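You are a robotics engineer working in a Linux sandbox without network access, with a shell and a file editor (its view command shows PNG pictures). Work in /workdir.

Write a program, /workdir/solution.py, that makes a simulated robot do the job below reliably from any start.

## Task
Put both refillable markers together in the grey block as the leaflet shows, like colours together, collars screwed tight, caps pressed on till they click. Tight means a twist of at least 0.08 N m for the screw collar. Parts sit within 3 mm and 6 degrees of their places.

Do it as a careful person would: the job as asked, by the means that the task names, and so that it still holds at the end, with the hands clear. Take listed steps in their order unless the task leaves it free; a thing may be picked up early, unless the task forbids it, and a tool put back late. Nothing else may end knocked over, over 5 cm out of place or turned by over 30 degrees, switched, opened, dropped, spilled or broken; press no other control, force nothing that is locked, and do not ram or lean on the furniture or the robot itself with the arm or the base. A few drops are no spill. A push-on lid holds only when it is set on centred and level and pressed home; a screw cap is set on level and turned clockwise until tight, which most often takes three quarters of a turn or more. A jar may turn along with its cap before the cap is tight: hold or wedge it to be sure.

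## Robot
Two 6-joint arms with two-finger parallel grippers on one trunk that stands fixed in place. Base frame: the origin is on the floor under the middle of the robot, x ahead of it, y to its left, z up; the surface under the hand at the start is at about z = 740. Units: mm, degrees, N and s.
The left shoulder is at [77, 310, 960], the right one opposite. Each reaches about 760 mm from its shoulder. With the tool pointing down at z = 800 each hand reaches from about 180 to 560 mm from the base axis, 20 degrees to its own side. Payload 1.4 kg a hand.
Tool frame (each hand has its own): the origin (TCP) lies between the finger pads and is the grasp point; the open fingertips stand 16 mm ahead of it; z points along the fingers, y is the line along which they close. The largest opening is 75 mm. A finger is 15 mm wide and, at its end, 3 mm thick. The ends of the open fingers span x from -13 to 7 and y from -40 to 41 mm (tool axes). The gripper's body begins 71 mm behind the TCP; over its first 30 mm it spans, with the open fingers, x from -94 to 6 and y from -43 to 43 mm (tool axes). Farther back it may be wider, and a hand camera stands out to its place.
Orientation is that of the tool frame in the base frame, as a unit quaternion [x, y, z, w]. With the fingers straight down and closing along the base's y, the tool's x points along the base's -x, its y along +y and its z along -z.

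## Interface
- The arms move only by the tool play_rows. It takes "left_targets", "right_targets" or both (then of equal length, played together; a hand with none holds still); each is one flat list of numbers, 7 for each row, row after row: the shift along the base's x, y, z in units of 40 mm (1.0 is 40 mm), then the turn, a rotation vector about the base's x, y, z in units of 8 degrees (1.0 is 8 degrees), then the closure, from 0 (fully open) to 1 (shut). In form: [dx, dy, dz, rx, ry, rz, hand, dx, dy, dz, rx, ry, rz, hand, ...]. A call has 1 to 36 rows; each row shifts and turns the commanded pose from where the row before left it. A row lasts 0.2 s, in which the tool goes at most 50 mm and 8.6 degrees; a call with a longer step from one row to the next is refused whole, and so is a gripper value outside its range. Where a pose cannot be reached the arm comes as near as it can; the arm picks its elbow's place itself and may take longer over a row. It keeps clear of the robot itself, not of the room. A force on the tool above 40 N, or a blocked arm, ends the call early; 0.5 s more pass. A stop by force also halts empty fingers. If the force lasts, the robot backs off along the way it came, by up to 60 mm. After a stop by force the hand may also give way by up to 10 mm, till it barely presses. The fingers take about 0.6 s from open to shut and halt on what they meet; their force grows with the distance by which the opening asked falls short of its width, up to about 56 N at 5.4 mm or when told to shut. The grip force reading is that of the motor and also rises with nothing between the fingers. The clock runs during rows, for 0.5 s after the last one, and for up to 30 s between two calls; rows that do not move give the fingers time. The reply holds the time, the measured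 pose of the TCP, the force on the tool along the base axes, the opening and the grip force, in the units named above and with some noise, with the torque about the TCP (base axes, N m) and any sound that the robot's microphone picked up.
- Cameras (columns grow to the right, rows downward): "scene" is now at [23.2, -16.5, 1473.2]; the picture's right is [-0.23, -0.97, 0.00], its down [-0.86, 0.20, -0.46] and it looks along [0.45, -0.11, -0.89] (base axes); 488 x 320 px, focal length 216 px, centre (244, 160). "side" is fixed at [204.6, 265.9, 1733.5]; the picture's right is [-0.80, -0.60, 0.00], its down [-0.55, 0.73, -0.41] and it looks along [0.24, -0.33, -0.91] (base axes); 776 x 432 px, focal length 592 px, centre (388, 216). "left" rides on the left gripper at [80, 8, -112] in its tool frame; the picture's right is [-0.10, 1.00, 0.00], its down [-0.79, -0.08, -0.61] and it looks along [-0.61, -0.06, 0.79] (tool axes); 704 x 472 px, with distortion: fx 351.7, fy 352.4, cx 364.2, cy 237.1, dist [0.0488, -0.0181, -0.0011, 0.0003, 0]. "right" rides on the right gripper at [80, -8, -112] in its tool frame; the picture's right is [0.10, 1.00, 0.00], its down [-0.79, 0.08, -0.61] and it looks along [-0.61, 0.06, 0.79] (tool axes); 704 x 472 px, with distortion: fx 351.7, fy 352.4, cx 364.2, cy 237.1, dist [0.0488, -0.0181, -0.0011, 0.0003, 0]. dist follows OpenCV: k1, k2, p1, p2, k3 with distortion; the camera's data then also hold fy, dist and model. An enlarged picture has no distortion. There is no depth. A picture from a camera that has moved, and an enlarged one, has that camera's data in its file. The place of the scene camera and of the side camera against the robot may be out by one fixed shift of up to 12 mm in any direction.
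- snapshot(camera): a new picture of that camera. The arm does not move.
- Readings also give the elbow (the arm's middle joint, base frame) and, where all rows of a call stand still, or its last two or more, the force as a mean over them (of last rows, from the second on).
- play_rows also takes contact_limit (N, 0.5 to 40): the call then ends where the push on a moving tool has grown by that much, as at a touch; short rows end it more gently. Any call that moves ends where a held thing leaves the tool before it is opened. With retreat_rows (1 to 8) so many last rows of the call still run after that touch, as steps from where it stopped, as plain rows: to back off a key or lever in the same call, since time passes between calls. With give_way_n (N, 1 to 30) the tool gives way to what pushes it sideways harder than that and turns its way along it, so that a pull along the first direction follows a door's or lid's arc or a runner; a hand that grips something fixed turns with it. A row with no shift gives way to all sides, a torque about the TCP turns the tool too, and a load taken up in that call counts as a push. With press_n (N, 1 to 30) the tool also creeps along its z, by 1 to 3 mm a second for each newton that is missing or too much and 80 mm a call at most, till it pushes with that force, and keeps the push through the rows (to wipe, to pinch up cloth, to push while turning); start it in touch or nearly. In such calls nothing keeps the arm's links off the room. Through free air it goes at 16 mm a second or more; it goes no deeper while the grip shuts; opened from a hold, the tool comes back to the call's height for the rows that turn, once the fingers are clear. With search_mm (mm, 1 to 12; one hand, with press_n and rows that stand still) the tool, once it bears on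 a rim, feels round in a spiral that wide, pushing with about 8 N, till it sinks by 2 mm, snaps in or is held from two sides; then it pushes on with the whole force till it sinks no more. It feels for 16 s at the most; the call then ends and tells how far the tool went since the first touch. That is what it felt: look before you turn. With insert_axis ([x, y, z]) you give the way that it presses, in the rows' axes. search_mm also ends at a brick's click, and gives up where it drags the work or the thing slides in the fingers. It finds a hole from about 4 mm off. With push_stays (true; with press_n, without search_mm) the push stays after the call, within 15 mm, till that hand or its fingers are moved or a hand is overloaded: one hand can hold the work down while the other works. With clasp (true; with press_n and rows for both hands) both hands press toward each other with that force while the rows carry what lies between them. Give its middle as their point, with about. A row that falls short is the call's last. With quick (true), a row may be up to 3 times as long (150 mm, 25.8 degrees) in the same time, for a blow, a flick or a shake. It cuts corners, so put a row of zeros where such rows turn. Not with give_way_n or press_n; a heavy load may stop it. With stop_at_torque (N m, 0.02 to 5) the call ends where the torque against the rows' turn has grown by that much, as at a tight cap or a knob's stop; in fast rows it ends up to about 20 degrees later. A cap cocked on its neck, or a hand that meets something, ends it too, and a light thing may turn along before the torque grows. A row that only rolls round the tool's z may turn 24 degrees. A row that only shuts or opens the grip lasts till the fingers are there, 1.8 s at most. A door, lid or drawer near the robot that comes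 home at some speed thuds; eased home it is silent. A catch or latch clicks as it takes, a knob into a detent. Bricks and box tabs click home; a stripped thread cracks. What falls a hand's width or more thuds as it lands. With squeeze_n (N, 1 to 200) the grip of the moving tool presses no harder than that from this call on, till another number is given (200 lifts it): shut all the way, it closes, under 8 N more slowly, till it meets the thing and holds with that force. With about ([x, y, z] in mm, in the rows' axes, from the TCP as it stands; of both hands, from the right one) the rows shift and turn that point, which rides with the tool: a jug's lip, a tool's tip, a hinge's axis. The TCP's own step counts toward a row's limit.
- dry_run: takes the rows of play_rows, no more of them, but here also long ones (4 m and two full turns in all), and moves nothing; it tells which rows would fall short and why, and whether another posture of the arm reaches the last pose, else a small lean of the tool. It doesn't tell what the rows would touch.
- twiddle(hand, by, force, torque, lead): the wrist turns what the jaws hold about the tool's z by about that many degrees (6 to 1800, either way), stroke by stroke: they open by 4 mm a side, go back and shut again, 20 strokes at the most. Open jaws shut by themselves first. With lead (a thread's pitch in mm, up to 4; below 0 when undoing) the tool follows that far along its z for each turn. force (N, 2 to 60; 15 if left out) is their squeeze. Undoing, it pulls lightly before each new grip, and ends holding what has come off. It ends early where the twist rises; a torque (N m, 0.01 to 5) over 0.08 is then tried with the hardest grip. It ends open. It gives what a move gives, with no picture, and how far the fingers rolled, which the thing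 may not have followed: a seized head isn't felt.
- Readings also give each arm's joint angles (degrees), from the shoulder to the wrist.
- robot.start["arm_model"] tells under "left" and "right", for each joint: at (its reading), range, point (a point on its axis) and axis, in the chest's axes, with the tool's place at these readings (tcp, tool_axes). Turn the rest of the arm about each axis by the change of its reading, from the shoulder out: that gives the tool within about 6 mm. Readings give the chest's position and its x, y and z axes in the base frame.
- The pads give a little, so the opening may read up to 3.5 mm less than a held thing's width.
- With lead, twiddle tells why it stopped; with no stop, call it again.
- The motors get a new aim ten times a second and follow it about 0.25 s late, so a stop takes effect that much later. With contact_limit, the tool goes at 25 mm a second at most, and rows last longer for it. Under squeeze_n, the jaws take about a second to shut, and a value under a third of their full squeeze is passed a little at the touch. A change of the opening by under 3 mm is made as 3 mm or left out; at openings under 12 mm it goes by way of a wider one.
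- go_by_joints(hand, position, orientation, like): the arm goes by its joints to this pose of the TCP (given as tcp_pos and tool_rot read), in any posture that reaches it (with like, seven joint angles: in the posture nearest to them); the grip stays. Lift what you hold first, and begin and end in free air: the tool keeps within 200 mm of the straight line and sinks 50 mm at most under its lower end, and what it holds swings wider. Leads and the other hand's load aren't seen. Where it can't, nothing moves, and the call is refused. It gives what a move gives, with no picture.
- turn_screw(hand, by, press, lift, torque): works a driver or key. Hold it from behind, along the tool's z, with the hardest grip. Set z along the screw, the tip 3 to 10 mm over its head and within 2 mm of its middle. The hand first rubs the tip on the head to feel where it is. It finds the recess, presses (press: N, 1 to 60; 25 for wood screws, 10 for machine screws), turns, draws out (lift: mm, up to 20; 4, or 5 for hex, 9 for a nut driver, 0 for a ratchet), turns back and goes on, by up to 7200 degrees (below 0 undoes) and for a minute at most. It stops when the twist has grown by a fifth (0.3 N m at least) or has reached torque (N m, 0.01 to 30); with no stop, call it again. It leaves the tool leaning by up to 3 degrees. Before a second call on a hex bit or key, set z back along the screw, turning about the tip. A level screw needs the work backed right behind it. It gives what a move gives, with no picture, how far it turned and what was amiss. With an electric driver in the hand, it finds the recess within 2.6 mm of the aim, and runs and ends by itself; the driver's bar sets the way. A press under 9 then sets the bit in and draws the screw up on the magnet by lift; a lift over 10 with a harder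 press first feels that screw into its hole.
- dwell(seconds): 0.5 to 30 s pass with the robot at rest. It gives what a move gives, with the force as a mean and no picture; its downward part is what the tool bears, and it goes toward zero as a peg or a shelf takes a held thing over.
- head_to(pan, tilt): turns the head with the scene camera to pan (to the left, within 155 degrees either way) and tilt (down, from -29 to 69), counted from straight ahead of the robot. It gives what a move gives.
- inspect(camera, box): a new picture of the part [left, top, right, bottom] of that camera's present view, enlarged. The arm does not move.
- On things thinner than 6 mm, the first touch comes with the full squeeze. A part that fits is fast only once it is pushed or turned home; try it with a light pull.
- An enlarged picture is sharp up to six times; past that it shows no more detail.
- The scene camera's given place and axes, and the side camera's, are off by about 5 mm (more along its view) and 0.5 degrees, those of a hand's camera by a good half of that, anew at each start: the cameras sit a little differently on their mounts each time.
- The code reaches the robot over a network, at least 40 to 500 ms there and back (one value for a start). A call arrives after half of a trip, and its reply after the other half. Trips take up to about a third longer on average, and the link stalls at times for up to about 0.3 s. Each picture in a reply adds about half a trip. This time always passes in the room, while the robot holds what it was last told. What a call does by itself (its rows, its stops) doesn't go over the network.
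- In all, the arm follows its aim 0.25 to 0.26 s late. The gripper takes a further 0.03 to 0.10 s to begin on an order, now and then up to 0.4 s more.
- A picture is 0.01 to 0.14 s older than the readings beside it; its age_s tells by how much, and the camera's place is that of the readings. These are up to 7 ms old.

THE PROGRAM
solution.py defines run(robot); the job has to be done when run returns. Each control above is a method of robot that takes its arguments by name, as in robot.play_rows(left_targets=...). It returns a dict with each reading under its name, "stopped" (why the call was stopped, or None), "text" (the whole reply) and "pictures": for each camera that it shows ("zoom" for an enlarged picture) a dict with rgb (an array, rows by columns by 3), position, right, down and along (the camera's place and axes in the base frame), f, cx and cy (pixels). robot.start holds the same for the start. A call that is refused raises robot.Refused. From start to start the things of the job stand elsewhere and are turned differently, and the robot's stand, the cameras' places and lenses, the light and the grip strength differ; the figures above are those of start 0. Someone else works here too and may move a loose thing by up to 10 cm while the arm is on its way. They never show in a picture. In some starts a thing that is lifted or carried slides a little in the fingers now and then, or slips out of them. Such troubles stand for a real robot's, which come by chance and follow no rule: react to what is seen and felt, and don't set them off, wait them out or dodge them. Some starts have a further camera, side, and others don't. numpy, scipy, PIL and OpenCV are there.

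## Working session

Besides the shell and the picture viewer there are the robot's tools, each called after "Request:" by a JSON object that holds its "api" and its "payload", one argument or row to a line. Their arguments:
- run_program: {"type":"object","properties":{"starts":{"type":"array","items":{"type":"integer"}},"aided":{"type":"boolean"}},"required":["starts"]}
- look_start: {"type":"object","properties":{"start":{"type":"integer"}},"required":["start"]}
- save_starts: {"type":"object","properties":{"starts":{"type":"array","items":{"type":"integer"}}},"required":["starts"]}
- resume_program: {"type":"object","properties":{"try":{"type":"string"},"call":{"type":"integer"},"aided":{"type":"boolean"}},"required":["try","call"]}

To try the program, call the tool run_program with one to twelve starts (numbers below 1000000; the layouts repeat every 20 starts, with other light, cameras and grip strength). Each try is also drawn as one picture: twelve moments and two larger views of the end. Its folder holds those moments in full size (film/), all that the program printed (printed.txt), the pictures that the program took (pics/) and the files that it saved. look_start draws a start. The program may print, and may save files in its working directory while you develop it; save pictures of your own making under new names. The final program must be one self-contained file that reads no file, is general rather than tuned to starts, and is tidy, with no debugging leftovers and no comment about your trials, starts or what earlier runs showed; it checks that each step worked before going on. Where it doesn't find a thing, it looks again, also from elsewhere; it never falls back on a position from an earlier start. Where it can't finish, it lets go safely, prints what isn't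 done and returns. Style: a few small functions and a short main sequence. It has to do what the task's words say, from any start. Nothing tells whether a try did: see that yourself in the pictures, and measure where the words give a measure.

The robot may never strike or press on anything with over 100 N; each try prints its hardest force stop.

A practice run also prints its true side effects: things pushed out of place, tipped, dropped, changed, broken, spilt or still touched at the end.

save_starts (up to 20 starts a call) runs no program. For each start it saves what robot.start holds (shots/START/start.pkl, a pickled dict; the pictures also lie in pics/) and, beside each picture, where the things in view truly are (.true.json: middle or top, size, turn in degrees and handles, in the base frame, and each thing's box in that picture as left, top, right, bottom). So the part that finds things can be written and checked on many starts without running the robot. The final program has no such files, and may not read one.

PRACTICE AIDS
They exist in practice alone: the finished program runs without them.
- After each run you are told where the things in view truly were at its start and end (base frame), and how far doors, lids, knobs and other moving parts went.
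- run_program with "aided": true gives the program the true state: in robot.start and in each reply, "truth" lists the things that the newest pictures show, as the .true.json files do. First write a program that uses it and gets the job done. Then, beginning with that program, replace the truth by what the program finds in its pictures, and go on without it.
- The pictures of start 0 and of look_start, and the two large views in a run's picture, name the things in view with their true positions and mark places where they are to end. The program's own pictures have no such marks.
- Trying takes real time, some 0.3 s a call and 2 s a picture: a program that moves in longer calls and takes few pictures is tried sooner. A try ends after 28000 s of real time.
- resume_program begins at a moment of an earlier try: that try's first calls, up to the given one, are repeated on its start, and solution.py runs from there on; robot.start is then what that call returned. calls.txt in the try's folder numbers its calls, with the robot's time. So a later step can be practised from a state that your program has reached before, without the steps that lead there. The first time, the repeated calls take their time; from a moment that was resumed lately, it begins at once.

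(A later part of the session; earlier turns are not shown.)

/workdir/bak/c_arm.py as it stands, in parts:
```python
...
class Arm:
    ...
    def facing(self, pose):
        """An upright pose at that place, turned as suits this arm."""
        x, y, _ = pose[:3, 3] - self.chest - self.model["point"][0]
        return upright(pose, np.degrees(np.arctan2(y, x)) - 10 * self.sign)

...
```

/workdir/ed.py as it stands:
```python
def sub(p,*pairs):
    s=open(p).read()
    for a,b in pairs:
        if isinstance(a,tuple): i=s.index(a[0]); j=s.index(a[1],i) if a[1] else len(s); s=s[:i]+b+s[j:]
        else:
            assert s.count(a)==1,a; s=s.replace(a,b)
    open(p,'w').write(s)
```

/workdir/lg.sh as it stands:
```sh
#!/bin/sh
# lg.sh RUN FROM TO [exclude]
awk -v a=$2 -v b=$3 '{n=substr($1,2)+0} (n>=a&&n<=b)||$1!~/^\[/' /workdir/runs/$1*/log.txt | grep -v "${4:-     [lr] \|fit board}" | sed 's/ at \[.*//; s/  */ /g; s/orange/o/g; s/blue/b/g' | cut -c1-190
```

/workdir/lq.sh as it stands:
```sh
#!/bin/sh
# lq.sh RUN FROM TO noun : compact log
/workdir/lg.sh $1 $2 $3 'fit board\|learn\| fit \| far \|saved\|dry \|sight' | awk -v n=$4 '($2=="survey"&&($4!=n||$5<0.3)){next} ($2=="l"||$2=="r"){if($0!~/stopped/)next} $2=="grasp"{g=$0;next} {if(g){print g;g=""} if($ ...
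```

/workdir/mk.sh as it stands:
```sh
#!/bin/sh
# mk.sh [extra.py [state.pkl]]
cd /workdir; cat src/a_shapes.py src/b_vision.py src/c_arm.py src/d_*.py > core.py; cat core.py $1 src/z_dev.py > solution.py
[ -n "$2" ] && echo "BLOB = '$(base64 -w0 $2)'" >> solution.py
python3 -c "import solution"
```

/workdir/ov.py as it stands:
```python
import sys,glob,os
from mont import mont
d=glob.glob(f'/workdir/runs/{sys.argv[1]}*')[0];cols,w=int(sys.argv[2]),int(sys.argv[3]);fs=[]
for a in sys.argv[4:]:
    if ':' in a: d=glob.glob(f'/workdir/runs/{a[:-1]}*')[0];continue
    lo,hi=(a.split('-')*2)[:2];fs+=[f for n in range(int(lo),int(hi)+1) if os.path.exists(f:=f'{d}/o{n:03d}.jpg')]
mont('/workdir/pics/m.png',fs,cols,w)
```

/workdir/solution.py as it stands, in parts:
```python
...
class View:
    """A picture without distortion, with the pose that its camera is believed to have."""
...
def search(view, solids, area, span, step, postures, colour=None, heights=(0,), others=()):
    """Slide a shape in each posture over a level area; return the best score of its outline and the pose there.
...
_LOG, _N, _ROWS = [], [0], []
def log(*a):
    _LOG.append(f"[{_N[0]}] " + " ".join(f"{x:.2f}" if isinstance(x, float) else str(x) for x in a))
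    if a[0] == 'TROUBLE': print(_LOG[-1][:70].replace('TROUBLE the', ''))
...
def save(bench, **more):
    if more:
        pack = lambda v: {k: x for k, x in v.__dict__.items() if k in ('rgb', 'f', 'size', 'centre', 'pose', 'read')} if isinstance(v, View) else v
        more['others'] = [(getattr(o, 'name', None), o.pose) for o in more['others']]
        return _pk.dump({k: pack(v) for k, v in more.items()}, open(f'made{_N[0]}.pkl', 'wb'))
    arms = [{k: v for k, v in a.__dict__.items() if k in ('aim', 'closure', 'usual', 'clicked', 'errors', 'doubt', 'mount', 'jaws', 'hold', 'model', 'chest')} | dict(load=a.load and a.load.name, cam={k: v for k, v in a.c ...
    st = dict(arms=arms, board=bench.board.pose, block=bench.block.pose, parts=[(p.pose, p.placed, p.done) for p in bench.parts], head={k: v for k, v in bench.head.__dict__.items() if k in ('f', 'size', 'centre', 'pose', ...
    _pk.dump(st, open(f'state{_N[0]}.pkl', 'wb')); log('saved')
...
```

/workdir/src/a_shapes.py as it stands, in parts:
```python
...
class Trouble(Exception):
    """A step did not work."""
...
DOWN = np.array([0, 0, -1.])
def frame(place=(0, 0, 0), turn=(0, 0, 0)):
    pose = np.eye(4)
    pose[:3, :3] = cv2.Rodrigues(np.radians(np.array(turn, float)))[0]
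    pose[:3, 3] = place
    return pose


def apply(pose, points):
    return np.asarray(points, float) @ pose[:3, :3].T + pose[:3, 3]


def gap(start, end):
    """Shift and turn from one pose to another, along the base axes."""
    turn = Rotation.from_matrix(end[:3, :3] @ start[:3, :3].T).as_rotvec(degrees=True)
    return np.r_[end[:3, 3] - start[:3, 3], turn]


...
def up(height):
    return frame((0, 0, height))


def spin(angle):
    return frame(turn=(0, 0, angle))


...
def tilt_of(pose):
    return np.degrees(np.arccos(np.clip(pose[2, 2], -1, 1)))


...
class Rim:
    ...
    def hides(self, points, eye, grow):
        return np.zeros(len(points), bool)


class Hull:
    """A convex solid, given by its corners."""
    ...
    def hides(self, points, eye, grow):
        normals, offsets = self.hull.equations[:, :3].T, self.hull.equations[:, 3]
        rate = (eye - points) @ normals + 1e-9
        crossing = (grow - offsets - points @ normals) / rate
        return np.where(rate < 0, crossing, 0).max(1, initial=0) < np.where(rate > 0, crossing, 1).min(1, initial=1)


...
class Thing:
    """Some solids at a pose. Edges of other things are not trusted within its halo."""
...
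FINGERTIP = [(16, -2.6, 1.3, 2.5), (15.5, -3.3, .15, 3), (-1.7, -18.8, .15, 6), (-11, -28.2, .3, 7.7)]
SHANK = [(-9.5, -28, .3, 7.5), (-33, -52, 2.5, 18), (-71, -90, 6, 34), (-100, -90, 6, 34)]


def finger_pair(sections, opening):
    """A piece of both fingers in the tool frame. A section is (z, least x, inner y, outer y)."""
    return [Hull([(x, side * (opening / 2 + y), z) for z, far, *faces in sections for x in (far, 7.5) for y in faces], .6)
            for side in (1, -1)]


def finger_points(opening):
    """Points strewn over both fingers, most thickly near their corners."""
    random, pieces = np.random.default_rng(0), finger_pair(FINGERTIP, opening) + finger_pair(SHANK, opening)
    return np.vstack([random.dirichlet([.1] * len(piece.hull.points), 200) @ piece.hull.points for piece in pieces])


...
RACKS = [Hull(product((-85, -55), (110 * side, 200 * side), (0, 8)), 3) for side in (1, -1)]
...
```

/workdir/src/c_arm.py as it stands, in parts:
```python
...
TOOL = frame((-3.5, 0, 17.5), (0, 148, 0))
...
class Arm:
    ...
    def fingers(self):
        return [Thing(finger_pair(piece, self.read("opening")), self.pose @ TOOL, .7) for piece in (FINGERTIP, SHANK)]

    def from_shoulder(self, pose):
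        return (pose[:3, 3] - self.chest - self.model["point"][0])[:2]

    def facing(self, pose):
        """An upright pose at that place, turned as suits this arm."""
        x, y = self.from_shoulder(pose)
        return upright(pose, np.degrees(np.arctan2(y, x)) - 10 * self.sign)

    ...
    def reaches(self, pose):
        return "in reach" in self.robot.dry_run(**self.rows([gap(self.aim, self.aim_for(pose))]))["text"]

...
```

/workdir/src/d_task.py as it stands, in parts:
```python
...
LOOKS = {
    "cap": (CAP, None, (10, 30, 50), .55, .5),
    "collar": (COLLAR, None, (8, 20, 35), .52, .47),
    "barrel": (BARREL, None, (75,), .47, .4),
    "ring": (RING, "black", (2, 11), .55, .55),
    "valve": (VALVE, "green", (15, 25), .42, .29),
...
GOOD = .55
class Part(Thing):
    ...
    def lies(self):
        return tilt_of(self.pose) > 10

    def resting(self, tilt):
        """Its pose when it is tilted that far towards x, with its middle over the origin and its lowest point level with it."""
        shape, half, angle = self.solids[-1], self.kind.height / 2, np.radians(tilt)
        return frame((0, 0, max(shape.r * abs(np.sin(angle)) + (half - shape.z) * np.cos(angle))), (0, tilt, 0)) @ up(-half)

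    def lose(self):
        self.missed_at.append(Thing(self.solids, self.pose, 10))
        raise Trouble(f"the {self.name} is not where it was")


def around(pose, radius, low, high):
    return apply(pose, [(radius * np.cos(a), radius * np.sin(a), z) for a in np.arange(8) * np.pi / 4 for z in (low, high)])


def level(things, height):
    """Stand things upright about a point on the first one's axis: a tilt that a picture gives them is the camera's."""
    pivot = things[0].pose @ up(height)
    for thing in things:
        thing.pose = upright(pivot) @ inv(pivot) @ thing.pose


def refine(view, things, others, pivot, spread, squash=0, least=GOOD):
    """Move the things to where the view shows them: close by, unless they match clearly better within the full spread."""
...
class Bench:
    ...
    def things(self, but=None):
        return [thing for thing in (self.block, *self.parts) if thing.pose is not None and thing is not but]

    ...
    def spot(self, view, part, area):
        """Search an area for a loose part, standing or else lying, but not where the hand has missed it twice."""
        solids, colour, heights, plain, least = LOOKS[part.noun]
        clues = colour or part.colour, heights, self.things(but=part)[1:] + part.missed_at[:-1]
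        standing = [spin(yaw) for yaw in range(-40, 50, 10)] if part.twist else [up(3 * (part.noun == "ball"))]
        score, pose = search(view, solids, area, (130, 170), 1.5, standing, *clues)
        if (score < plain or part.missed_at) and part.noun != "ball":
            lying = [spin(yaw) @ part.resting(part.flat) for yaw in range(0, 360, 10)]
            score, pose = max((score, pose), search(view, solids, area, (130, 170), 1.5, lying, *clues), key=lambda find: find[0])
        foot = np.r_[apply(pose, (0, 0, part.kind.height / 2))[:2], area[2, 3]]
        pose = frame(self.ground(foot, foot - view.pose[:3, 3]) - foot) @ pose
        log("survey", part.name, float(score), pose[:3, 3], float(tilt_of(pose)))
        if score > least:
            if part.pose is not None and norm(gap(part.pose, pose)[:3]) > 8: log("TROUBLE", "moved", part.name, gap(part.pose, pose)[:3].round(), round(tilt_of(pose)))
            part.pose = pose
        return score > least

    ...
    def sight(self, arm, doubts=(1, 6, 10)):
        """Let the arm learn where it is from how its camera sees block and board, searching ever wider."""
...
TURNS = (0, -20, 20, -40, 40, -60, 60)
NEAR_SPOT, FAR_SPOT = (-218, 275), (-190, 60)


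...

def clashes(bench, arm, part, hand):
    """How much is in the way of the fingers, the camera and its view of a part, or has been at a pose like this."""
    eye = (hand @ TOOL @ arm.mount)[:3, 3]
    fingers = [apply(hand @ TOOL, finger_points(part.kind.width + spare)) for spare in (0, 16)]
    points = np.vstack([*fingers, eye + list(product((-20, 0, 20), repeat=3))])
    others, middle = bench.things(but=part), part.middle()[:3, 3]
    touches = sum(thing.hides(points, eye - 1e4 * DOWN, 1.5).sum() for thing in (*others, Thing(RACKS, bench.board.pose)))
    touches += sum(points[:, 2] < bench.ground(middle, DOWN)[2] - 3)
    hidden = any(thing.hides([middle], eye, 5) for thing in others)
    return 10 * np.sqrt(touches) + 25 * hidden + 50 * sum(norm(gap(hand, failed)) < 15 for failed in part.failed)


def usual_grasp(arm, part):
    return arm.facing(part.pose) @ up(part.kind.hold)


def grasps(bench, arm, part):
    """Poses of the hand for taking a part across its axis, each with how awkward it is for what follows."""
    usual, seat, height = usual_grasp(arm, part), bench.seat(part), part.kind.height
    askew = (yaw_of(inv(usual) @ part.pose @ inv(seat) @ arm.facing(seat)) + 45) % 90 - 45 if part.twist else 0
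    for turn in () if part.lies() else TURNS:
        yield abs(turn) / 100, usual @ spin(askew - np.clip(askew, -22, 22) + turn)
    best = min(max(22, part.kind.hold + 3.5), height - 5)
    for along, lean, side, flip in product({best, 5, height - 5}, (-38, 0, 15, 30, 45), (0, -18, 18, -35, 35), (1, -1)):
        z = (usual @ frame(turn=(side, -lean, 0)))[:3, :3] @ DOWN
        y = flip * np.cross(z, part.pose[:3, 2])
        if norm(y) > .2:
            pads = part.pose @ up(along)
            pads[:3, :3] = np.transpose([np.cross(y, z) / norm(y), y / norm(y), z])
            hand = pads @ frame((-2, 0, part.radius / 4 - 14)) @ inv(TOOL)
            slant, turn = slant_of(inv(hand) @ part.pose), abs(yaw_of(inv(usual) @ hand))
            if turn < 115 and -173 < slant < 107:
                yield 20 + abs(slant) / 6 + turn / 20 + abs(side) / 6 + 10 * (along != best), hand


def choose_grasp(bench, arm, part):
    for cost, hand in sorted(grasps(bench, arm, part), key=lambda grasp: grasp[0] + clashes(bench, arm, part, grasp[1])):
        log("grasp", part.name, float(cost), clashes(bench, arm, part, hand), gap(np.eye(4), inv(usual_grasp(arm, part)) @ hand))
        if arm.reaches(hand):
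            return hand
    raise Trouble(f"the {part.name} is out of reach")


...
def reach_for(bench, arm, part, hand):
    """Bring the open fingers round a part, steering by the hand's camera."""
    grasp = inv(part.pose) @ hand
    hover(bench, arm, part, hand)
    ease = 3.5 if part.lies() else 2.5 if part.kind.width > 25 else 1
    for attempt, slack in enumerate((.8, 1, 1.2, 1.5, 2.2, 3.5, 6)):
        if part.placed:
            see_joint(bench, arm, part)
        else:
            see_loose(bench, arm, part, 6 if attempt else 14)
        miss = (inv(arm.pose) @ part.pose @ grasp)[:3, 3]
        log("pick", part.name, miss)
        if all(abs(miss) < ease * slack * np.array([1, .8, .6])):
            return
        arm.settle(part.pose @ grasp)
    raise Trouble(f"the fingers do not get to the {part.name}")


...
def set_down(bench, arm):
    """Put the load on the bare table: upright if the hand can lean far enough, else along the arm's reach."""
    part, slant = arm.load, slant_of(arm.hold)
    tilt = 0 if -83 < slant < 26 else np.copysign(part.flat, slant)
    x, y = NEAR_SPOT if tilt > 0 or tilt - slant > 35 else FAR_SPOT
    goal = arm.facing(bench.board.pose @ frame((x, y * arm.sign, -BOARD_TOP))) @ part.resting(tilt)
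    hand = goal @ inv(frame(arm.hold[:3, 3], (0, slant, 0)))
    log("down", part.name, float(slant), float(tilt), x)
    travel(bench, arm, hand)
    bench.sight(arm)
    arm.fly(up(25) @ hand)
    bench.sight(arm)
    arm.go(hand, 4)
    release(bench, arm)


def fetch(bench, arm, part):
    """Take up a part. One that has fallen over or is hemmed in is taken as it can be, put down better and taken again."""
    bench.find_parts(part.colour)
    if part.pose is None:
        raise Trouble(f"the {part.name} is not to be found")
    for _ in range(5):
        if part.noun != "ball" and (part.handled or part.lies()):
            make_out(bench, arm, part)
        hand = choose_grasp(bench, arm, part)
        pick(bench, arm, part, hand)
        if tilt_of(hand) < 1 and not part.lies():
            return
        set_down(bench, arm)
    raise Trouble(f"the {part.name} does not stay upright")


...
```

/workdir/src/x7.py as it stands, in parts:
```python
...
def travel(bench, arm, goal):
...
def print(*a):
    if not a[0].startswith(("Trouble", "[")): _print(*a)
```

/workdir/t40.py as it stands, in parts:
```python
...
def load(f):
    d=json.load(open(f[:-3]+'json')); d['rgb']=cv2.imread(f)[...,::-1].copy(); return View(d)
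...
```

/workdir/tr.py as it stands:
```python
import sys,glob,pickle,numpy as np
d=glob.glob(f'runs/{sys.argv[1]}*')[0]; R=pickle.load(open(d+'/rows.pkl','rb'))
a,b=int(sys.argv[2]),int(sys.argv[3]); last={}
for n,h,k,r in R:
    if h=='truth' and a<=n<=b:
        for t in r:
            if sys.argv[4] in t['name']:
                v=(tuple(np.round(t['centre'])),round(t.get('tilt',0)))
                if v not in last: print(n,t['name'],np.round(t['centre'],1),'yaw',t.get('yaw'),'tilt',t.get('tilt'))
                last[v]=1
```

View /workdir/pics/m.png

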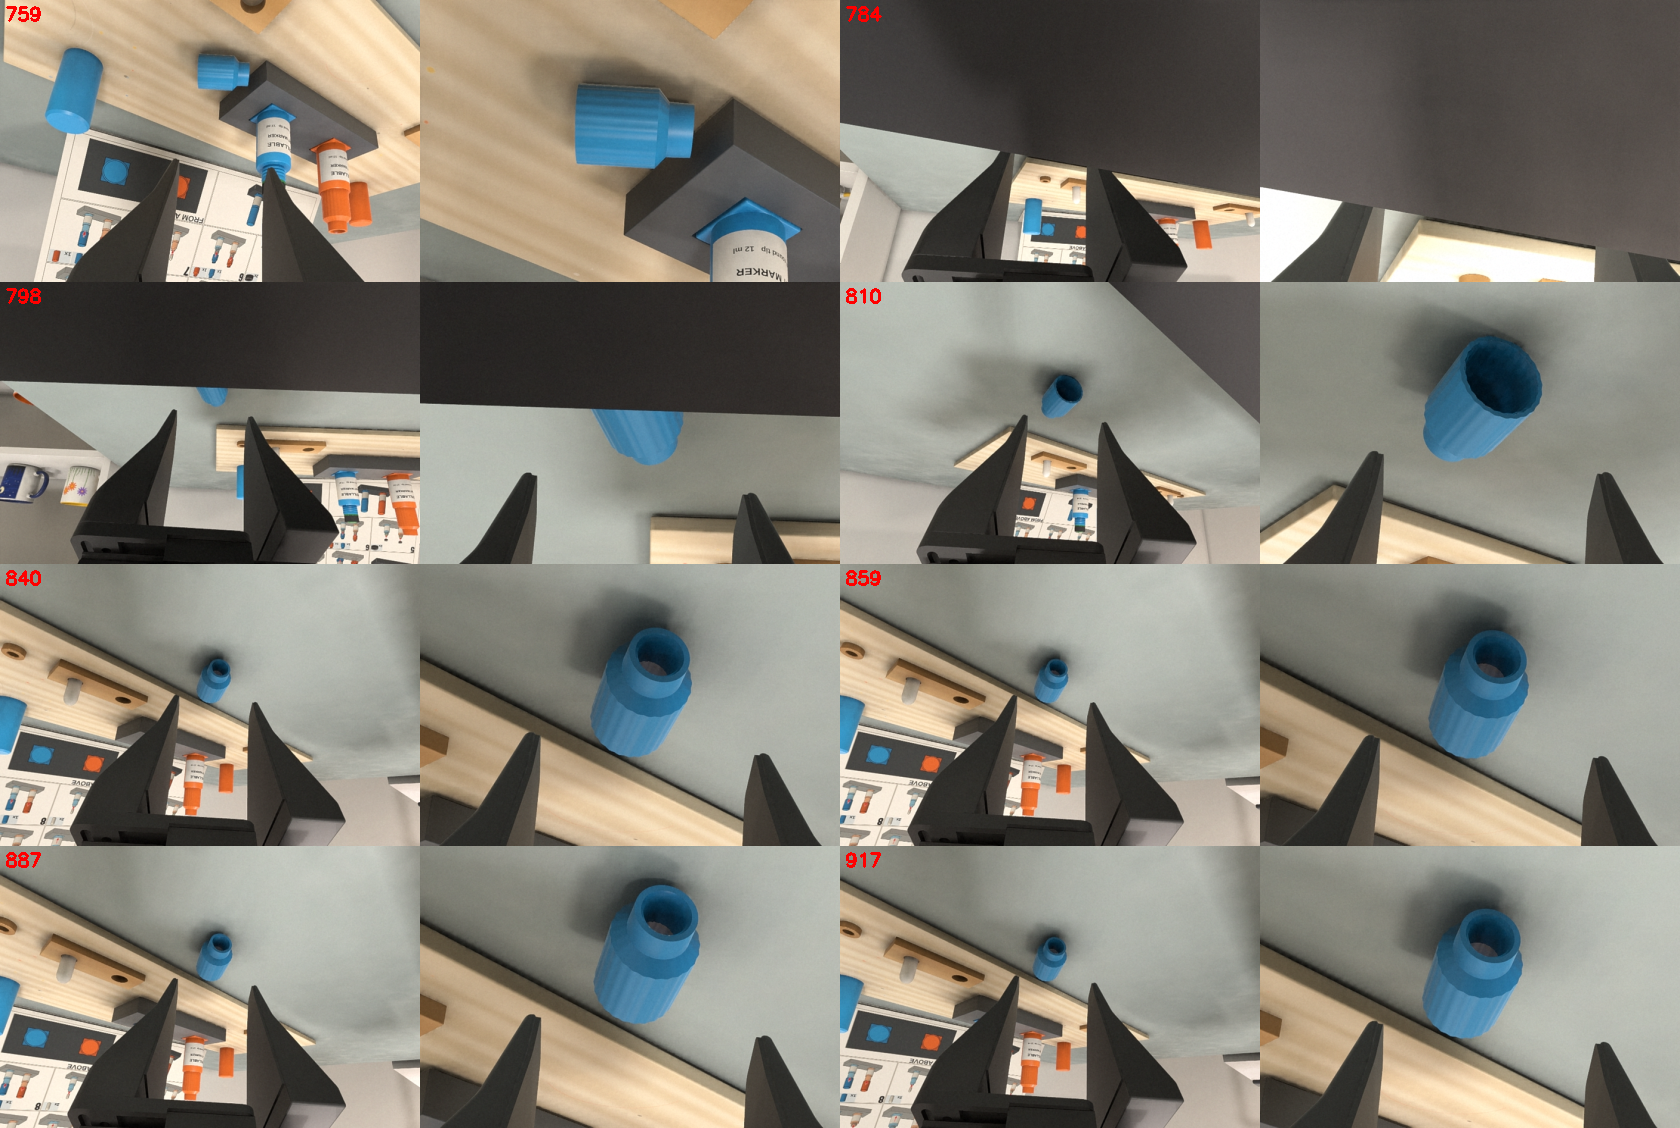

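```bash
cd /workdir && grep -h -E "down |stopped|DROP| grip " runs/036_start104/log.txt | sed -E 's/ t [0-9.]+ F.*op/ op/; s/  +/ /g' | cut -c1-150 | grep -v torque; grep -h -E "down |stopped" runs/036_start101/log.txt | sed -E 's/ t [0-9.]+ F.*op/ op/; s/  +/ /g' | cut -c1-150 | grep -v torque; echo; grep -c "held thing left" runs/033*/log.txt
```

```text
[51] grip orange barrel 31.3 16.0
[118] grip blue barrel 31.3 16.6
[165] grip orange ball 10.8 12.6
[193] grip blue ball 10.8 12.0
[197] DROP blue ball False [522.22 -97.82 876.62]
[211] grip blue ball 10.8 11.0
[239] grip orange valve 13.0 14.3
[243] DROP orange valve False [498.3 99.78 894.31]
[262] grip orange valve 13.1 15.0
[264] down orange valve -45.79 0.00 -218
[296] grip orange valve 13.0 13.9
[298] down orange valve -17.83 0.00 -190
[319] grip orange valve 13.0 14.3
[354] grip blue valve 13.1 10.2
[358] DROP blue valve False [532.45 -59.22 910.78]
[393] grip blue valve 20.0 10.3
[395] down blue valve 98.37 81.00 -218
[397] r 10 [-165.1 -175.7 -5.1 8.1 -17. -20.9] opped in row 8 (right hand): the held thing left the tool; the commanded pose is now the measured one']
[397] Trouble the right arm was stopped
[416] r 10 [ -1.5 -0.9 -33.4 0.1 0.1 0.8] op); the commanded pose is now the measured one']
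[416] Trouble the right arm was stopped
[443] r 2 [0. 0. 0. 0. 0. 0.] {'squeeze_n': 15} op); the commanded pose is now the measured one']
[444] grip blue valve 19.8 14.4
[446] down blue valve 24.28 0.00 -190
[471] grip blue valve 13.0 14.7
[508] grip orange ring 19.4 2.7
[511] DROP orange ring True [538.64 204.01 868.74]
[534] l 2 [0. 0. 0. 0. 0. 0.] {'squeeze_n': 3} opped in row 2 (left hand): the held thing left the tool; the commanded pose is now the measured one']
[535] grip orange ring 18.7 4.0
[570] grip blue ring 19.4 2.7
[577] DROP blue ring over [544.43 -46.43 881.66]
[601] grip orange collar 27.0 21.1
[605] DROP orange collar False [541.98 78.57 896.91]
[624] grip orange collar 27.0 20.5
[745] grip blue collar 27.0 21.5
[749] DROP blue collar False [ 542.68 -101.68 909.47]
[770] grip blue collar 26.5 22.0
[772] down blue collar 57.98 90.00 -218
[823] grip blue collar 26.5 22.4
[825] down blue collar 20.78 0.00 -190
[828] r 16 [ 20.6 201.3 -7.6 48.2 -80.5 25.8] opped in row 8 (right hand): the held thing left the tool; the commanded pose is now the measured one']
[828] Trouble the right arm was stopped
[940] grip orange nib 9.4 9.8
[944] DROP orange nib False [509.45 110.81 917.87]
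[967] grip orange nib 8.6 18.2
[1002] grip orange cap 32.6 16.5
[1006] DROP orange cap False [574.08 116.22 942.65]
[1025] grip orange cap 32.4 15.5
[124] down orange barrel 107.52 90.00 -218
[157] down orange barrel 20.72 0.00 -190
[160] l 16 [ 13. -214.2 19.5 -49.9 -79.5 -20.8] opped in row 10 (left hand): the held thing left the tool; the commanded pose is now the measured one'
[160] Trouble the left arm was stopped

runs/033_start101/log.txt:1
runs/033_start104/log.txt:0
runs/033_start107/log.txt:0
runs/033_start112/log.txt:0
runs/033_start118/log.txt:0
runs/033_start136/log.txt:0
```

```bash
cd /workdir && python3 ov.py 036_start104 3 520 822 825 395 036_start101: 124 154 157; grep -n "def lying_grasp" -A22 bak/src_031/d_task.py | head -80; grep -c "slipped" runs/033*/log.txt; ./lq.sh 036_start104 358 471 valve;  python3 tr.py 036_start104 358 471 valve
```

```text
runs/033_start101/log.txt:0
runs/033_start104/log.txt:0
runs/033_start107/log.txt:0
runs/033_start112/log.txt:0
runs/033_start118/log.txt:0
runs/033_start136/log.txt:0
[358] DROP b valve False [532.4 -59.2 910.7]
[358] Trouble d
[363] survey b valve 0.5 [508.3 -89.0 771.6] 81.00
[363] TROUBLE moved b valve [-23. -30. -16.] 81
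[368] made b valve 0.6 [ 476.7 -107.8 775.3] [ 0.8 0.5 -0.0]
[368] grasp b valve 32.9 0.0 [ 23.1 -0.2 -30.9 0.3 17. -0.7]
[374] Trouble the b valve is not where it was
[379] survey b valve 0.5 [508.3 -89.0 771.6] 81.00
[379] TROUBLE moved b valve [32. 19. -4.] 81
[384] made b valve 0.7 [ 475.7 -109.2 778.0] [ 0.8 0.5 -0.1]
[384] grasp b valve 36.4 0.0 [ 24.5 0.3 -34.0 -0.6 2. 1.0]
[390] pick b valve [ 1.9 -0.1 -34.8]
[392] pick b valve [ 0.3 -0.3 0.5]
[393] grip b valve 20.0 10.3
[395] hold [-2.4 0. 7.5 0.5 98.3 0.4]
[395] down b valve 98.3 81.0 -218
[397] r 10 [-165.1 -175.7 -5.1 8.1 -17. -20.9] t 558.9 F [-0.5, 1.0, 0.1] M [0.0, -0.05, -0.0] op 0.5 0.1 stopped in row 8 (right hand): the held thing left the tool; the comm
[397] Trouble the right arm was stopped
[404] survey b valve 0.4 [321.8 -80.2 761.6] 81.00
[404] TROUBLE moved b valve [-32. 159. 8.] 81
[409] made b valve 0.9 [322.4 -80.6 761.3] [ 0.5 -0.8 0.1]
[409] grasp b valve 31.9 0.0 [ -3.6 -20.4 -22.4 50.8 1.4 -84.5]
[415] pick b valve [ 16.5 -18.3 -22.3]
[416] r 10 [ -1.5 -0.9 -33.4 0.1 0.1 0.8] t 589.7 F [-1.2, -3.8, 3.2] M [-0.13, -0.03, -0.0] op 30.4 0.0 stopped in row 10 (right hand): the force on the tool passed its limit
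[416] Trouble the right arm was stopped
[423] survey b valve 0.4 [321.8 -80.2 761.6] 81.00
[428] made b valve 0.9 [322.0 -80.7 761.6] [ 0.5 -0.8 0.1]
[428] grasp b valve 32.2 0.0 [ -4.1 -19.1 -21.2 62.3 15.6 -77.6]
[434] pick b valve [ 20.9 -12.9 -15.5]
[436] pick b valve [ 1.5 0.3 -2.4]
[438] pick b valve [ 1.5 1.1 -3.1 ]
[440] pick b valve [ 1.5 1.1 -3.1]
[442] pick b valve [ 1.4 1.1 -2.9]
[443] r 2 [0. 0. 0. 0. 0. 0.] {'squeeze_n': 15} t 632.3 F [1.6, -1.7, 0.6] M [-0.05, 0.04, 0.0] op 27.9 0.0 stopped in row 1 (right hand): the force on the tool passed its lim
[444] grip b valve 19.8 14.4
[446] hold [ 0.5 0.1 3.6 -6.1 23.7 -26.7]
[446] down b valve 24.2 0.0 -190
[458] made b valve 0.9 [354.1 -64.7 754.0] [-0.0 -0.0 1. ]
[458] grasp b valve 0.0 0.0 [ 0. 0. 0. 0. 0. -0.]
[464] pick b valve [ -0.1 -0.9 -21.5]
[466] pick b valve [-0.1 -0.3 0.7]
[468] pick b valve [0.3 0.3 0.8]
[470] pick b valve [ 0.3 -0.7 0.6]
[471] grip b valve 13.0 14.7
358 paint valve [541.  45. 840.] yaw -90.0 tilt 0
358 paint valve [500. -88. 789.] yaw -84.0 tilt 30
359 paint valve [491. -93. 760.] yaw -65.0 tilt 80
393 paint valve [491. -93. 760.] yaw -66.0 tilt 81
394 paint valve [490. -94. 773.] yaw -66.0 tilt 81
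396 paint valve [490. -94. 880.] yaw -66.0 tilt 81
397 paint valve [326. -90. 750.] yaw 53.0 tilt 80
443 paint valve [327. -89. 750.] yaw 48.0 tilt 81
444 paint valve [325. -91. 750.] yaw 54.0 tilt 80
445 paint valve [324. -91. 763.] yaw 54.0 tilt 80
446 paint valve [325. -91. 764.] yaw 54.0 tilt 80
447 paint valve [325. -91. 802.] yaw 54.0 tilt 80
448 paint valve [350. -61. 799.] yaw 174.0 tilt 0
450 paint valve [350. -61. 781.] yaw 174.0 tilt 0
452 paint valve [349. -62. 756.] yaw 174.0 tilt 0
453 paint valve [350. -62. 756.] yaw 174.0 tilt 0
```

View /workdir/pics/m.png

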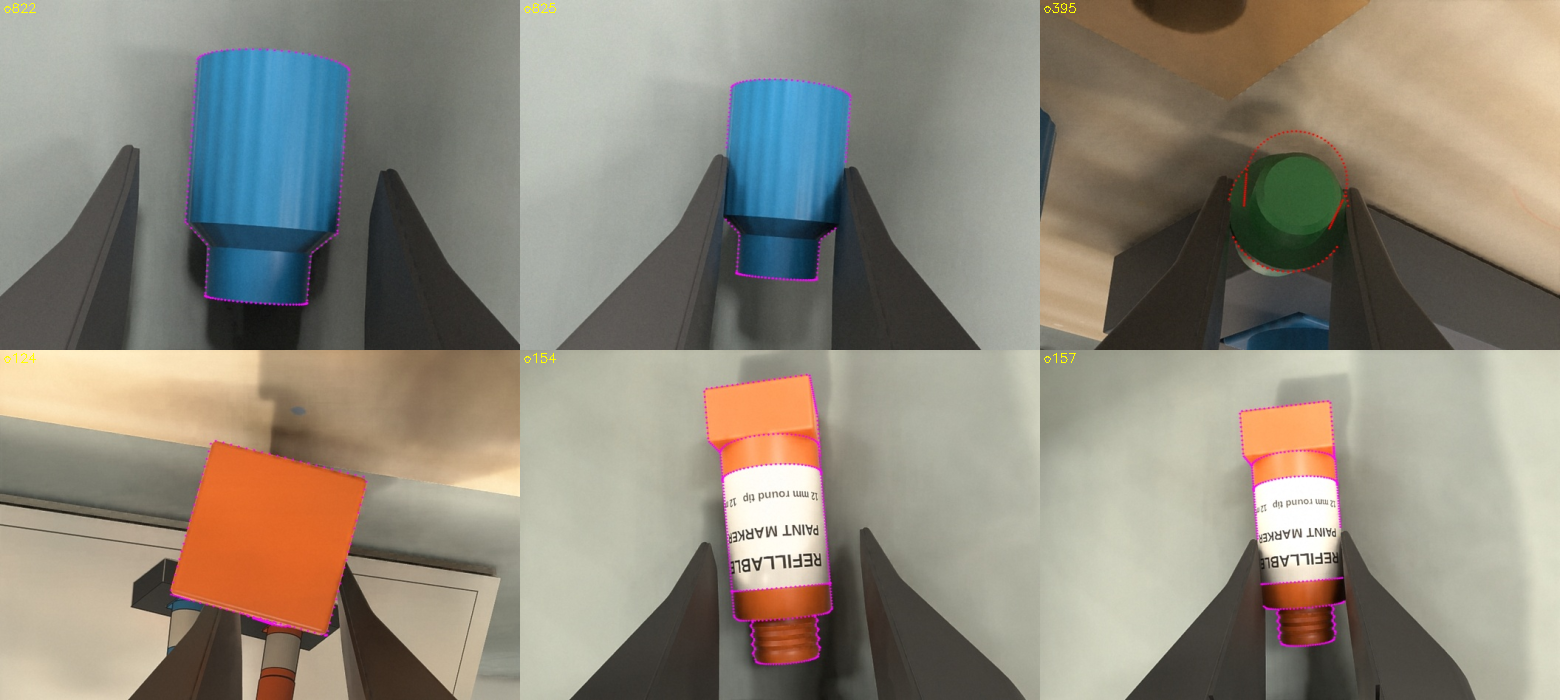

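```bash
cd /workdir && ./lg.sh 036_start104 414 444 'fit\|far\|learn\|survey\|sight\|dry\|saved\|made' | grep -v "^\[4[12][0-9]\] r [0-9]* .* op [0-9. ]*$" | cut -c1-170; ./lg.sh 036_start104 816 824 'fit\|far\|learn\|survey\|sight\|dry\|saved\|made' | cut -c1-170; grep -n "lies()" bak/src_031/d_task.py; sed -n '/^def grasp_for/,/^def hover/p' bak/src_031/d_task.py | head -40
```

```text
[415] pick b valve [ 16.57 -18.36 -22.38]
[416] Trouble the right arm was stopped
[428] grasp b valve 32.20 0.00 [ -4.19 -19.11 -21.25 62.32 15.65 -77.62]
[434] pick b valve [ 20.96 -12.91 -15.57]
[436] pick b valve [ 1.5 0.38 -2.43]
[438] pick b valve [ 1.54 1.13 -3.1 ]
[440] pick b valve [ 1.51 1.11 -3.16]
[442] pick b valve [ 1.43 1.17 -2.96]
[444] grip b valve 19.8 14.4
[816] pick b collar [ 32.16 1.12 -11.4 ]
[818] pick b collar [ 1.32 2.1 -3.26]
[820] pick b collar [ 1.41 1.47 -2.96]
[822] pick b collar [ 1.41 1.16 -2.65]
[823] grip b collar 26.5 22.4
163:                 if part in things and part.noun in ("valve", "nib") and not (part.placed or part is arm.load or part.lies())]
169:    pivot, spread = part.pose @ up(part.kind.hold), [5, 5, 5, 6, 2, 0] if part.lies() else [5, 5, 4, 1.5, 1.5, part.twist]
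174:    if not part.lies():
184:        if not (seen or soft or part.lies()):
296:        slack = 2 + 1.5 * attempt if part.lies() else (2 if part.kind.width > 25 else .8) + .2 * attempt
304:    reach_for(bench, arm, part, grasp_lying(arm, part, lean) if part.lies() else grasp_standing(bench, arm, part))
307:    if not arm.holds(part) or arm.read("opening") > (2 * part.radius if part.lies() else part.kind.width) + 1.5:
324:        part.pose[2, 3] = bench.ground(part.pose[:3, 3], np.array([0, 0, 1]))[2] + part.radius * part.lies()
358:    if part.lies():
501:        set_down(bench, arm, tilt_of(arm.pose) > 45, part.on_side if part.lies() else np.eye(4))
```

```bash
cd /workdir && grep -E "^\[(414|416|433|435|437|439|441|443|815|817|819|821|823)\]      r" runs/036_start104/log.txt | sed -E 's/  +/ /g' | cut -c1-260; grep -n "def grasp_lying" -A14 bak/src_031/d_task.py; grep -n "def stand_up" -A22 bak/src_031/d_task.py; ls runs/036_start104/film | head -20
```

```text
[414] r 8 [ -0. 0.1 -14.6 0. -0. 0. ] t 586.00 F [-0.3, -0.1, 0.6] M [-0.02, 0.03, 0.01] op 30.40 0.00 
[416] r 10 [ -1.5 -0.9 -33.4 0.1 0.1 0.8] t 589.70 F [-1.2, -3.8, 3.2] M [-0.13, -0.03, -0.03] op 30.40 0.00 stopped in row 10 (right hand): the force on the tool passed its limit at 41 N (the readings are from after the stop); the commanded pose is now the me
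[433] r 8 [ -1.7 -1.8 -16.7 0.7 -0.6 0.2] t 618.50 F [1.3, -0.3, -1.5] M [-0.02, 0.0, 0.0] op 30.40 0.00 ['stops so far: 1, the hardest at 41 N']
[435] r 10 [ -0.5 0.2 -28. -0.1 -0.1 0.1] t 621.90 F [-0.2, -2.0, 3.8] M [-0.11, 0.03, 0.02] op 30.40 0.10 ['stops so far: 1, the hardest at 41 N']
[437] r 8 [ 0.1 1.5 -1.3 -0. -0.1 0. ] t 624.80 F [-1.0, -10.5, 11.4] M [-0.29, 0.01, 0.09] op 30.60 0.60 ['stops so far: 1, the hardest at 41 N']
[439] r 8 [ 0.2 1.8 -1.2 -0. -0.2 0.1] t 627.80 F [0.0, -13.9, 16.1] M [-0.51, 0.03, 0.09] op 30.40 0.60 ['stops so far: 1, the hardest at 41 N']
[441] r 8 [ 0.4 1.5 -0.9 -0.1 -0.3 0.2] t 630.70 F [-0.6, -15.5, 18.8] M [-0.56, 0.04, 0.1] op 30.40 0.30 ['stops so far: 1, the hardest at 41 N']
[443] r 2 [0. 0. 0. 0. 0. 0.] {'squeeze_n': 15} t 632.30 F [1.6, -1.7, 0.6] M [-0.05, 0.04, 0.02] op 27.90 0.00 stopped in row 1 (right hand): the force on the tool passed its limit at 40 N (the readings are from after the stop); the commanded pose is now the 
[815] r 8 [-0. 0. -4.8 -0. -0. -0. ] t 1269.20 F [2.6, -0.2, -0.1] M [-0.03, 0.05, 0.03] op 43.40 0.00 ['stops so far: 2, the hardest at 41 N']
[817] r 10 [ -0.8 1.2 -34.7 -0.1 0.1 -0.2] t 1272.60 F [2.9, -1.0, 4.8] M [0.28, -0.67, -0.17] op 43.40 0.10 ['stops so far: 2, the hardest at 41 N']
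[819] r 8 [-1.8 1. -1.5 -0. 0.2 0. ] t 1275.50 F [2.4, -1.5, 7.2] M [0.34, -0.7, -0.36] op 43.20 0.10 ['stops so far: 2, the hardest at 41 N']
[821] r 8 [-1.3 0.6 -1.5 0.1 0.1 0.2] t 1278.40 F [2.1, -2.4, 9.6] M [0.49, -1.01, -0.5] op 43.00 0.00 ['stops so far: 2, the hardest at 41 N']
[823] r 2 [0. 0. 0. 0. 0. 0.] {'squeeze_n': 25} t 1281.00 F [3.1, -0.9, 11.1] M [0.39, -1.21, -0.28] op 26.50 22.40 ['stops so far: 2, the hardest at 41 N']
267:def grasp_lying(arm, part, lean):
268-    """The hand's pose for taking a part across its axis, with the fingers leaning that far outward."""
269-    z = (arm.facing(part.pose) @ frame(turn=(0, 180 - lean, 0)))[:3, 2]
270-    y = np.cross(z, part.pose[:3, 2])
271-    y /= np.copysign(norm(y), y @ arm.facing(part.pose)[:3, 1])
272-    pads = part.pose @ up(min(max(22, part.kind.hold + 3.5), part.kind.height - 5))
273-    pads[:3, :3] = np.transpose([np.cross(y, z), y, z])
274-    return pads @ frame((-2, 0, part.radius / 4 - 14)) @ inv(TOOL)
275-
276-
277-def hover(bench, arm, part, hand):
278-    arm.closure = 1 - (part.kind.width + 16) / 75
279-    travel(bench, arm, hand)
280-    bench.sight(arm)
281-    arm.settle(up(part.surround(0)[:, 2].max() + 14 - hand[2, 3]) @ hand, 20)
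345:def stand_up(bench, arm, part):
346-    """Lay a fallen part along the arm's reach, take it again at a slant and swing it upright."""
347-    pick(bench, arm, part, np.clip((norm(arm.from_shoulder(part.pose)) - 420) / 4, 0, 35))
348-    forward = arm.hold[0, 2] > 0
349-    set_down(bench, arm, forward, part.on_side)
350-    pick(bench, arm, part, -38 if forward else 45)
351-    set_down(bench, arm, not forward)
352-
353-
354-def fetch(bench, arm, part):
355-    bench.find_parts(part.colour)
356-    if part.pose is None:
357-        raise Trouble(f"the {part.name} is not to be found")
358-    if part.lies():
359-        stand_up(bench, arm, part)
360-    pick(bench, arm, part)
361-
362-
363-# ---------------------------------------------------------------- putting together
364-
365-def hand_in_marker(bench, arm, place):
366-    return hand_for(arm, bench.seat(arm.load) @ frame(place), step=90 if arm.load.twist else .01)
367-
00_0s.png
01_43s.png
02_94s.png
03_154s.png
04_241s.png
05_377s.png
06_583s.png
07_719s.png
08_885s.png
09_1096s.png
10_1349s.png
11_1660s.png
```

```bash
cd /workdir && cp -r src bak/src_036 && python3 - <<'E'
from ed import sub
sub('src/a_shapes.py',
('''def finger_points(opening):
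    """Points strewn over both fingers, most thickly near their corners."""
    random, pieces = np.random.default_rng(0), finger_pair(FINGERTIP, opening) + finger_pair(SHANK, opening)
''','''def gripper_points(opening):
    """Points strewn over both fingers and the palm, most thickly near their corners."""
    random, pieces = np.random.default_rng(0), finger_pair(FINGERTIP, opening) + finger_pair(SHANK, opening) + [PALM]
'''),
('(-100, -90, 6, 34)]\n','(-100, -90, 6, 34)]\nPALM = Hull(product((-100, 6), (-43, 43), (-71, -130)), 3)\n'))
sub('src/d_task.py',
(('def clashes','def usual_grasp'),'''def clashes(bench, arm, part, hand):
    """How much is in the way of the gripper, the camera and its view of a part, or has been at a pose like this."""
    eye = arm.eye(hand)
    gripper = [apply(hand @ TOOL, gripper_points(part.kind.width + spare)) for spare in (0, 16)]
    points = np.vstack([*gripper, eye + list(product((-20, 0, 20), repeat=3))])
    others, middle = bench.things(but=part), part.middle()[:3, 3]
    touches = sum(thing.hides(points, eye - 1e4 * DOWN, 1.5).sum() for thing in (*others, Thing(RACKS, bench.board.pose)))
    touches += sum(points[:, 2] < bench.ground(middle, DOWN)[2] - 2)
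    hidden = eye[0] < OWN_FRONT or any(thing.hides([middle], eye, 5) for thing in others)
    return 10 * np.sqrt(touches) + 25 * hidden + 50 * sum(norm(gap(hand, failed)) < 15 for failed in part.failed)


def choose(bench, arm, part, options):
    """The least awkward and least hindered of some poses of the hand that is in reach."""
    for _, hand in sorted(options, key=lambda option: option[0] + clashes(bench, arm, part, option[1])):
        log("grasp", part.name, float(_), clashes(bench, arm, part, hand), gap(np.eye(4), inv(usual_grasp(arm, part)) @ hand))
        if arm.reaches(hand):
            return hand
    raise Trouble(f"the {part.name} is out of reach")


'''),
('(-38, 0, 15, 30, 45)','(-30, 0, 15, 30, 45)'),
(('def choose_grasp','def hover'),'''def lookouts(arm, part, area):
    """Poses of the hand for looking at a part, each with how nearly end-on it shows from there."""
    for turn, (x, pitch) in product(TURNS, ((-10, 17), (10, 32), (-70, 0))):
        hand = arm.facing(area) @ spin(turn) @ frame((x, 0, 70), (0, pitch, 0))
        ray = apply(inv(part.middle()), arm.eye(hand))
        yield 40 * (ray[2] / norm(ray)) ** 2 + abs(turn) / 8 + abs(pitch - 17) / 10, hand


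def make_out(bench, arm, part):
    """See from near by how a part stands or lies, whichever way it has fallen."""
    area, (solids, colour, *_) = frame(bench.ground(part.middle()[:3, 3], DOWN)), LOOKS[part.noun]
    lookout, height = choose(bench, arm, part, lookouts(arm, part, area)), part.kind.height
    travel(bench, arm, lookout)
    bench.sight(arm)
    wide, close = (arm.look(around(area, radius, 0, height + 10)) for radius in (150, height / 2 + 22))
    others, finds = bench.things(but=part) + arm.fingers(), []
    for tilt in range(0, 91 if part.noun == "ring" else 181, 15):
        postures = [spin(yaw) @ part.resting(tilt) for yaw in range(0, 360, 12)]
        score, pose = best_of(search(wide, solids, area, (25, 25), 1, postures, colour or part.colour, height * np.array(end))
                              for end in ((.1, .15), (.7, .9)))
        guess = Thing(part.solids, pose)
        match = score and refine(close, [guess], others, pose @ up(height / 2), [5, 5, 5, 6, 6, part.twist])
        finds.append((match + .06 * (tilt_of(guess.pose) < 10), guess.pose))
    match, pose = best_of(finds)
    log("made", part.name, float(match), pose[:3, 3], pose[:3, 2], " ".join(f"{tilt_of(p):.0f}:{q:.2f}" for q, p in finds)); save(bench, wide=wide, close=close, part=part.name, area=area, others=others)
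    if match < GOOD:
        part.failed.append(lookout)
        part.lose()
    part.pose = pose
    if not part.lies():
        level([part], part.kind.hold)


'''),
('NEAR_SPOT, FAR_SPOT = (-218, 275), (-190, 60)','NEAR_SPOT, FAR_SPOT = (-218, 275), (-190, 60)\nOWN_FRONT = 180'),
('ease = 3.5 if','ease = 5 if'),
('hand = choose_grasp(bench, arm, part)','hand = choose(bench, arm, part, grasps(bench, arm, part))'),
('''    tilt = 0 if -83 < slant < 26 else np.copysign(part.flat, slant)
    x, y = NEAR_SPOT if tilt > 0 or tilt - slant > 35 else FAR_SPOT''','''    tilt = max(0, slant - 21) if -83 < slant < 32 else np.copysign(part.flat, slant)
    x, y = NEAR_SPOT if max(tilt, tilt - slant) > 35 else FAR_SPOT'''),
('''            score, pose = max((score, pose), search(view, solids, area, (130, 170), 1.5, lying, *clues), key=lambda find: find[0])''',
 '''            score, pose = best_of([(score, pose), search(view, solids, area, (130, 170), 1.5, lying, *clues)])'''),
('def level(things','def best_of(finds):\n    return max(finds, key=lambda find: find[0])\n\n\ndef level(things'))
sub('src/c_arm.py',('    def from_shoulder(self, pose):\n        return (pose[:3, 3] - self.chest - self.model["point"][0])[:2]\n','    def eye(self, pose):\n        return (pose @ TOOL @ self.mount)[:3, 3]\n'),
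('x, y = self.from_shoulder(pose)','x, y, _ = pose[:3, 3] - self.chest - self.model["point"][0]'))
E
grep -n from_shoulder src/*.py | grep -v old_; ./mk.sh src/x7.py
cat > t45.py <<'E'
"""offline make_out on dumps: t45.py RUN n ..."""
import sys,glob,pickle,numpy as np,time
import solution as S
S.DRAW=False
from multiprocessing import Pool
def view(d):
    v=S.View.__new__(S.View); v.__dict__.update(d); v.light=S.cv2.GaussianBlur(np.float32(255*(v.rgb/255)**1.5),(0,0),1.); return v
def one(f):
    m=pickle.load(open(f,'rb')); part=S.Part(*m['part'].split()); part.pose=m['area'].copy()
    others=[]
    for i,(n,p) in enumerate(m['others'][:-2]):
        o=S.Part(*n.split()) if n else S.Thing(S.BLOCK); o.pose=p; others.append(o)
    pics=[view(m['wide']),view(m['close'])]
    class A:
        look=lambda s,p:pics.pop(0); fingers=lambda s:[]
    class B:
        ground=lambda s,*a:m['area'][:3,3]; sight=lambda s,a:0; things=lambda s,but:others
    S.choose=lambda *a:np.eye(4); S.travel=lambda *a:0; S.save=lambda *a,**k:0; S._LOG.clear(); t=time.time()
    try: S.make_out(B(),A(),part)
    except S.Trouble: pass
    return f[-22:-4]+' '+[l for l in S._LOG if 'made' in l][-1][9:]+f' {time.time()-t:.0f}s'
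fs=[]
for a in sys.argv[1:]:
    if 'start' in a: d=glob.glob(f'/workdir/runs/{a}*')[0]
    else: fs.append(f'{d}/made{a}.pkl')
with Pool(4) as p:
    for r in p.map(one,fs): print(r)
E
python3 t45.py 036_start101 76 93 140 172 184 205 232 259 036_start104 368 384 759 810 840 887
```

```text
36_start101/made76 orange barrel 0.39 [549.4  110.6  756.43] [0.5  0.   0.87] 0:0.31 15:0.26 30:0.39 45:0.28 60:0.22 75:0.29 90:0.38 105:0.29 120:0.36 135:0.26 150:0.34 165:0.30 180:0.22 14s
36_start101/made93 orange barrel 0.93 [636.99 136.08 785.08] [ 0.94  0.22 -0.24] 0:0.32 15:0.23 30:0.28 45:0.30 60:0.44 75:0.42 104:0.92 104:0.93 120:0.51 135:0.53 150:0.23 165:0.27 180:0.32 17s
6_start101/made140 orange barrel 0.63 [295.44 288.41 801.42] [ 0.89 -0.19 -0.41] 0:0.56 15:0.36 30:0.21 45:0.30 60:0.32 75:0.40 90:0.52 105:0.38 114:0.63 135:0.23 150:0.41 165:0.30 180:0.28 13s
6_start101/made172 orange barrel 0.88 [317.88 181.04 768.49] [ 0.78 -0.63  0.  ] 0:0.51 15:0.29 30:0.30 45:0.27 60:0.35 75:0.35 90:0.88 105:0.54 119:0.78 135:0.36 150:0.23 165:0.24 180:0.19 15s
6_start101/made184 orange barrel 0.95 [317.88 181.88 768.56] [ 0.77 -0.64  0.  ] 0:0.34 15:0.21 30:0.28 45:0.26 60:0.31 75:0.42 90:0.95 105:0.44 120:0.48 135:0.33 150:0.23 165:0.23 180:0.22 15s
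6_start101/made205 orange barrel 0.93 [317.95 181.38 768.85] [ 0.78 -0.63 -0.  ] 0:0.37 15:0.28 30:0.22 45:0.26 60:0.34 90:0.90 90:0.93 105:0.51 120:0.42 135:0.53 150:0.30 165:0.36 180:0.34 14s
6_start101/made232 orange barrel 0.87 [318.2  180.29 768.36] [ 0.78 -0.62  0.  ] 0:0.46 15:0.33 30:0.26 45:0.35 60:0.19 75:0.44 90:0.87 105:0.37 120:0.44 126:0.73 150:0.50 165:0.30 180:0.25 14s
6_start101/made259 orange barrel 0.57 [267.61 214.52 800.79] [ 0.7  -0.51 -0.51] 0:0.37 15:0.35 30:0.37 45:0.40 60:0.34 75:0.48 90:0.47 105:0.48 120:0.57 130:0.56 150:0.52 165:0.31 180:0.34 18s
6_start104/made368 blue valve 0.66 [ 476.79 -107.8   775.37] [ 0.83  0.56 -0.08] 0:0.35 15:0.32 30:0.35 45:0.32 60:0.37 75:0.43 95:0.66 102:0.63 120:0.49 135:0.47 150:0.38 165:0.25 180:0.30 14s
6_start104/made384 blue valve 0.70 [ 475.72 -109.25  778.03] [ 0.8   0.57 -0.18] 0:0.31 15:0.32 30:0.37 45:0.32 60:0.36 75:0.54 98:0.67 100:0.70 120:0.51 135:0.51 150:0.33 165:0.28 180:0.29 15s
6_start104/made759 blue collar 0.88 [ 544.58 -132.47  778.76] [-0.52  0.85 -0.02] 0:0.46 15:0.19 40:0.69 48:0.65 60:0.43 75:0.46 91:0.88 99:0.72 120:0.47 135:0.43 150:0.45 165:0.49 180:0.34 11s
6_start104/made810 blue collar 0.97 [ 304.61 -283.22  768.04] [ 0.97  0.23 -0.  ] 0:0.25 26:0.62 27:0.58 52:0.55 60:0.19 91:0.93 90:0.97 92:0.86 120:0.46 135:0.48 150:0.53 165:0.30 180:0.22 13s
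6_start104/made840 blue collar 0.72 [ 364.05 -102.24  769.78] [ 0.82  0.57 -0.06] 0:0.32 15:0.37 32:0.65 45:0.26 60:0.43 75:0.31 90:0.71 94:0.72 120:0.47 135:0.46 150:0.49 165:0.46 180:0.32 10s
6_start104/made887 blue collar 0.93 [388.3  -84.64 767.73] [-0.83 -0.56 -0.  ] 0:0.35 15:0.26 33:0.67 45:0.41 60:0.45 75:0.36 90:0.93 100:0.65 120:0.35 135:0.42 150:0.52 165:0.41 180:0.37 9s
```

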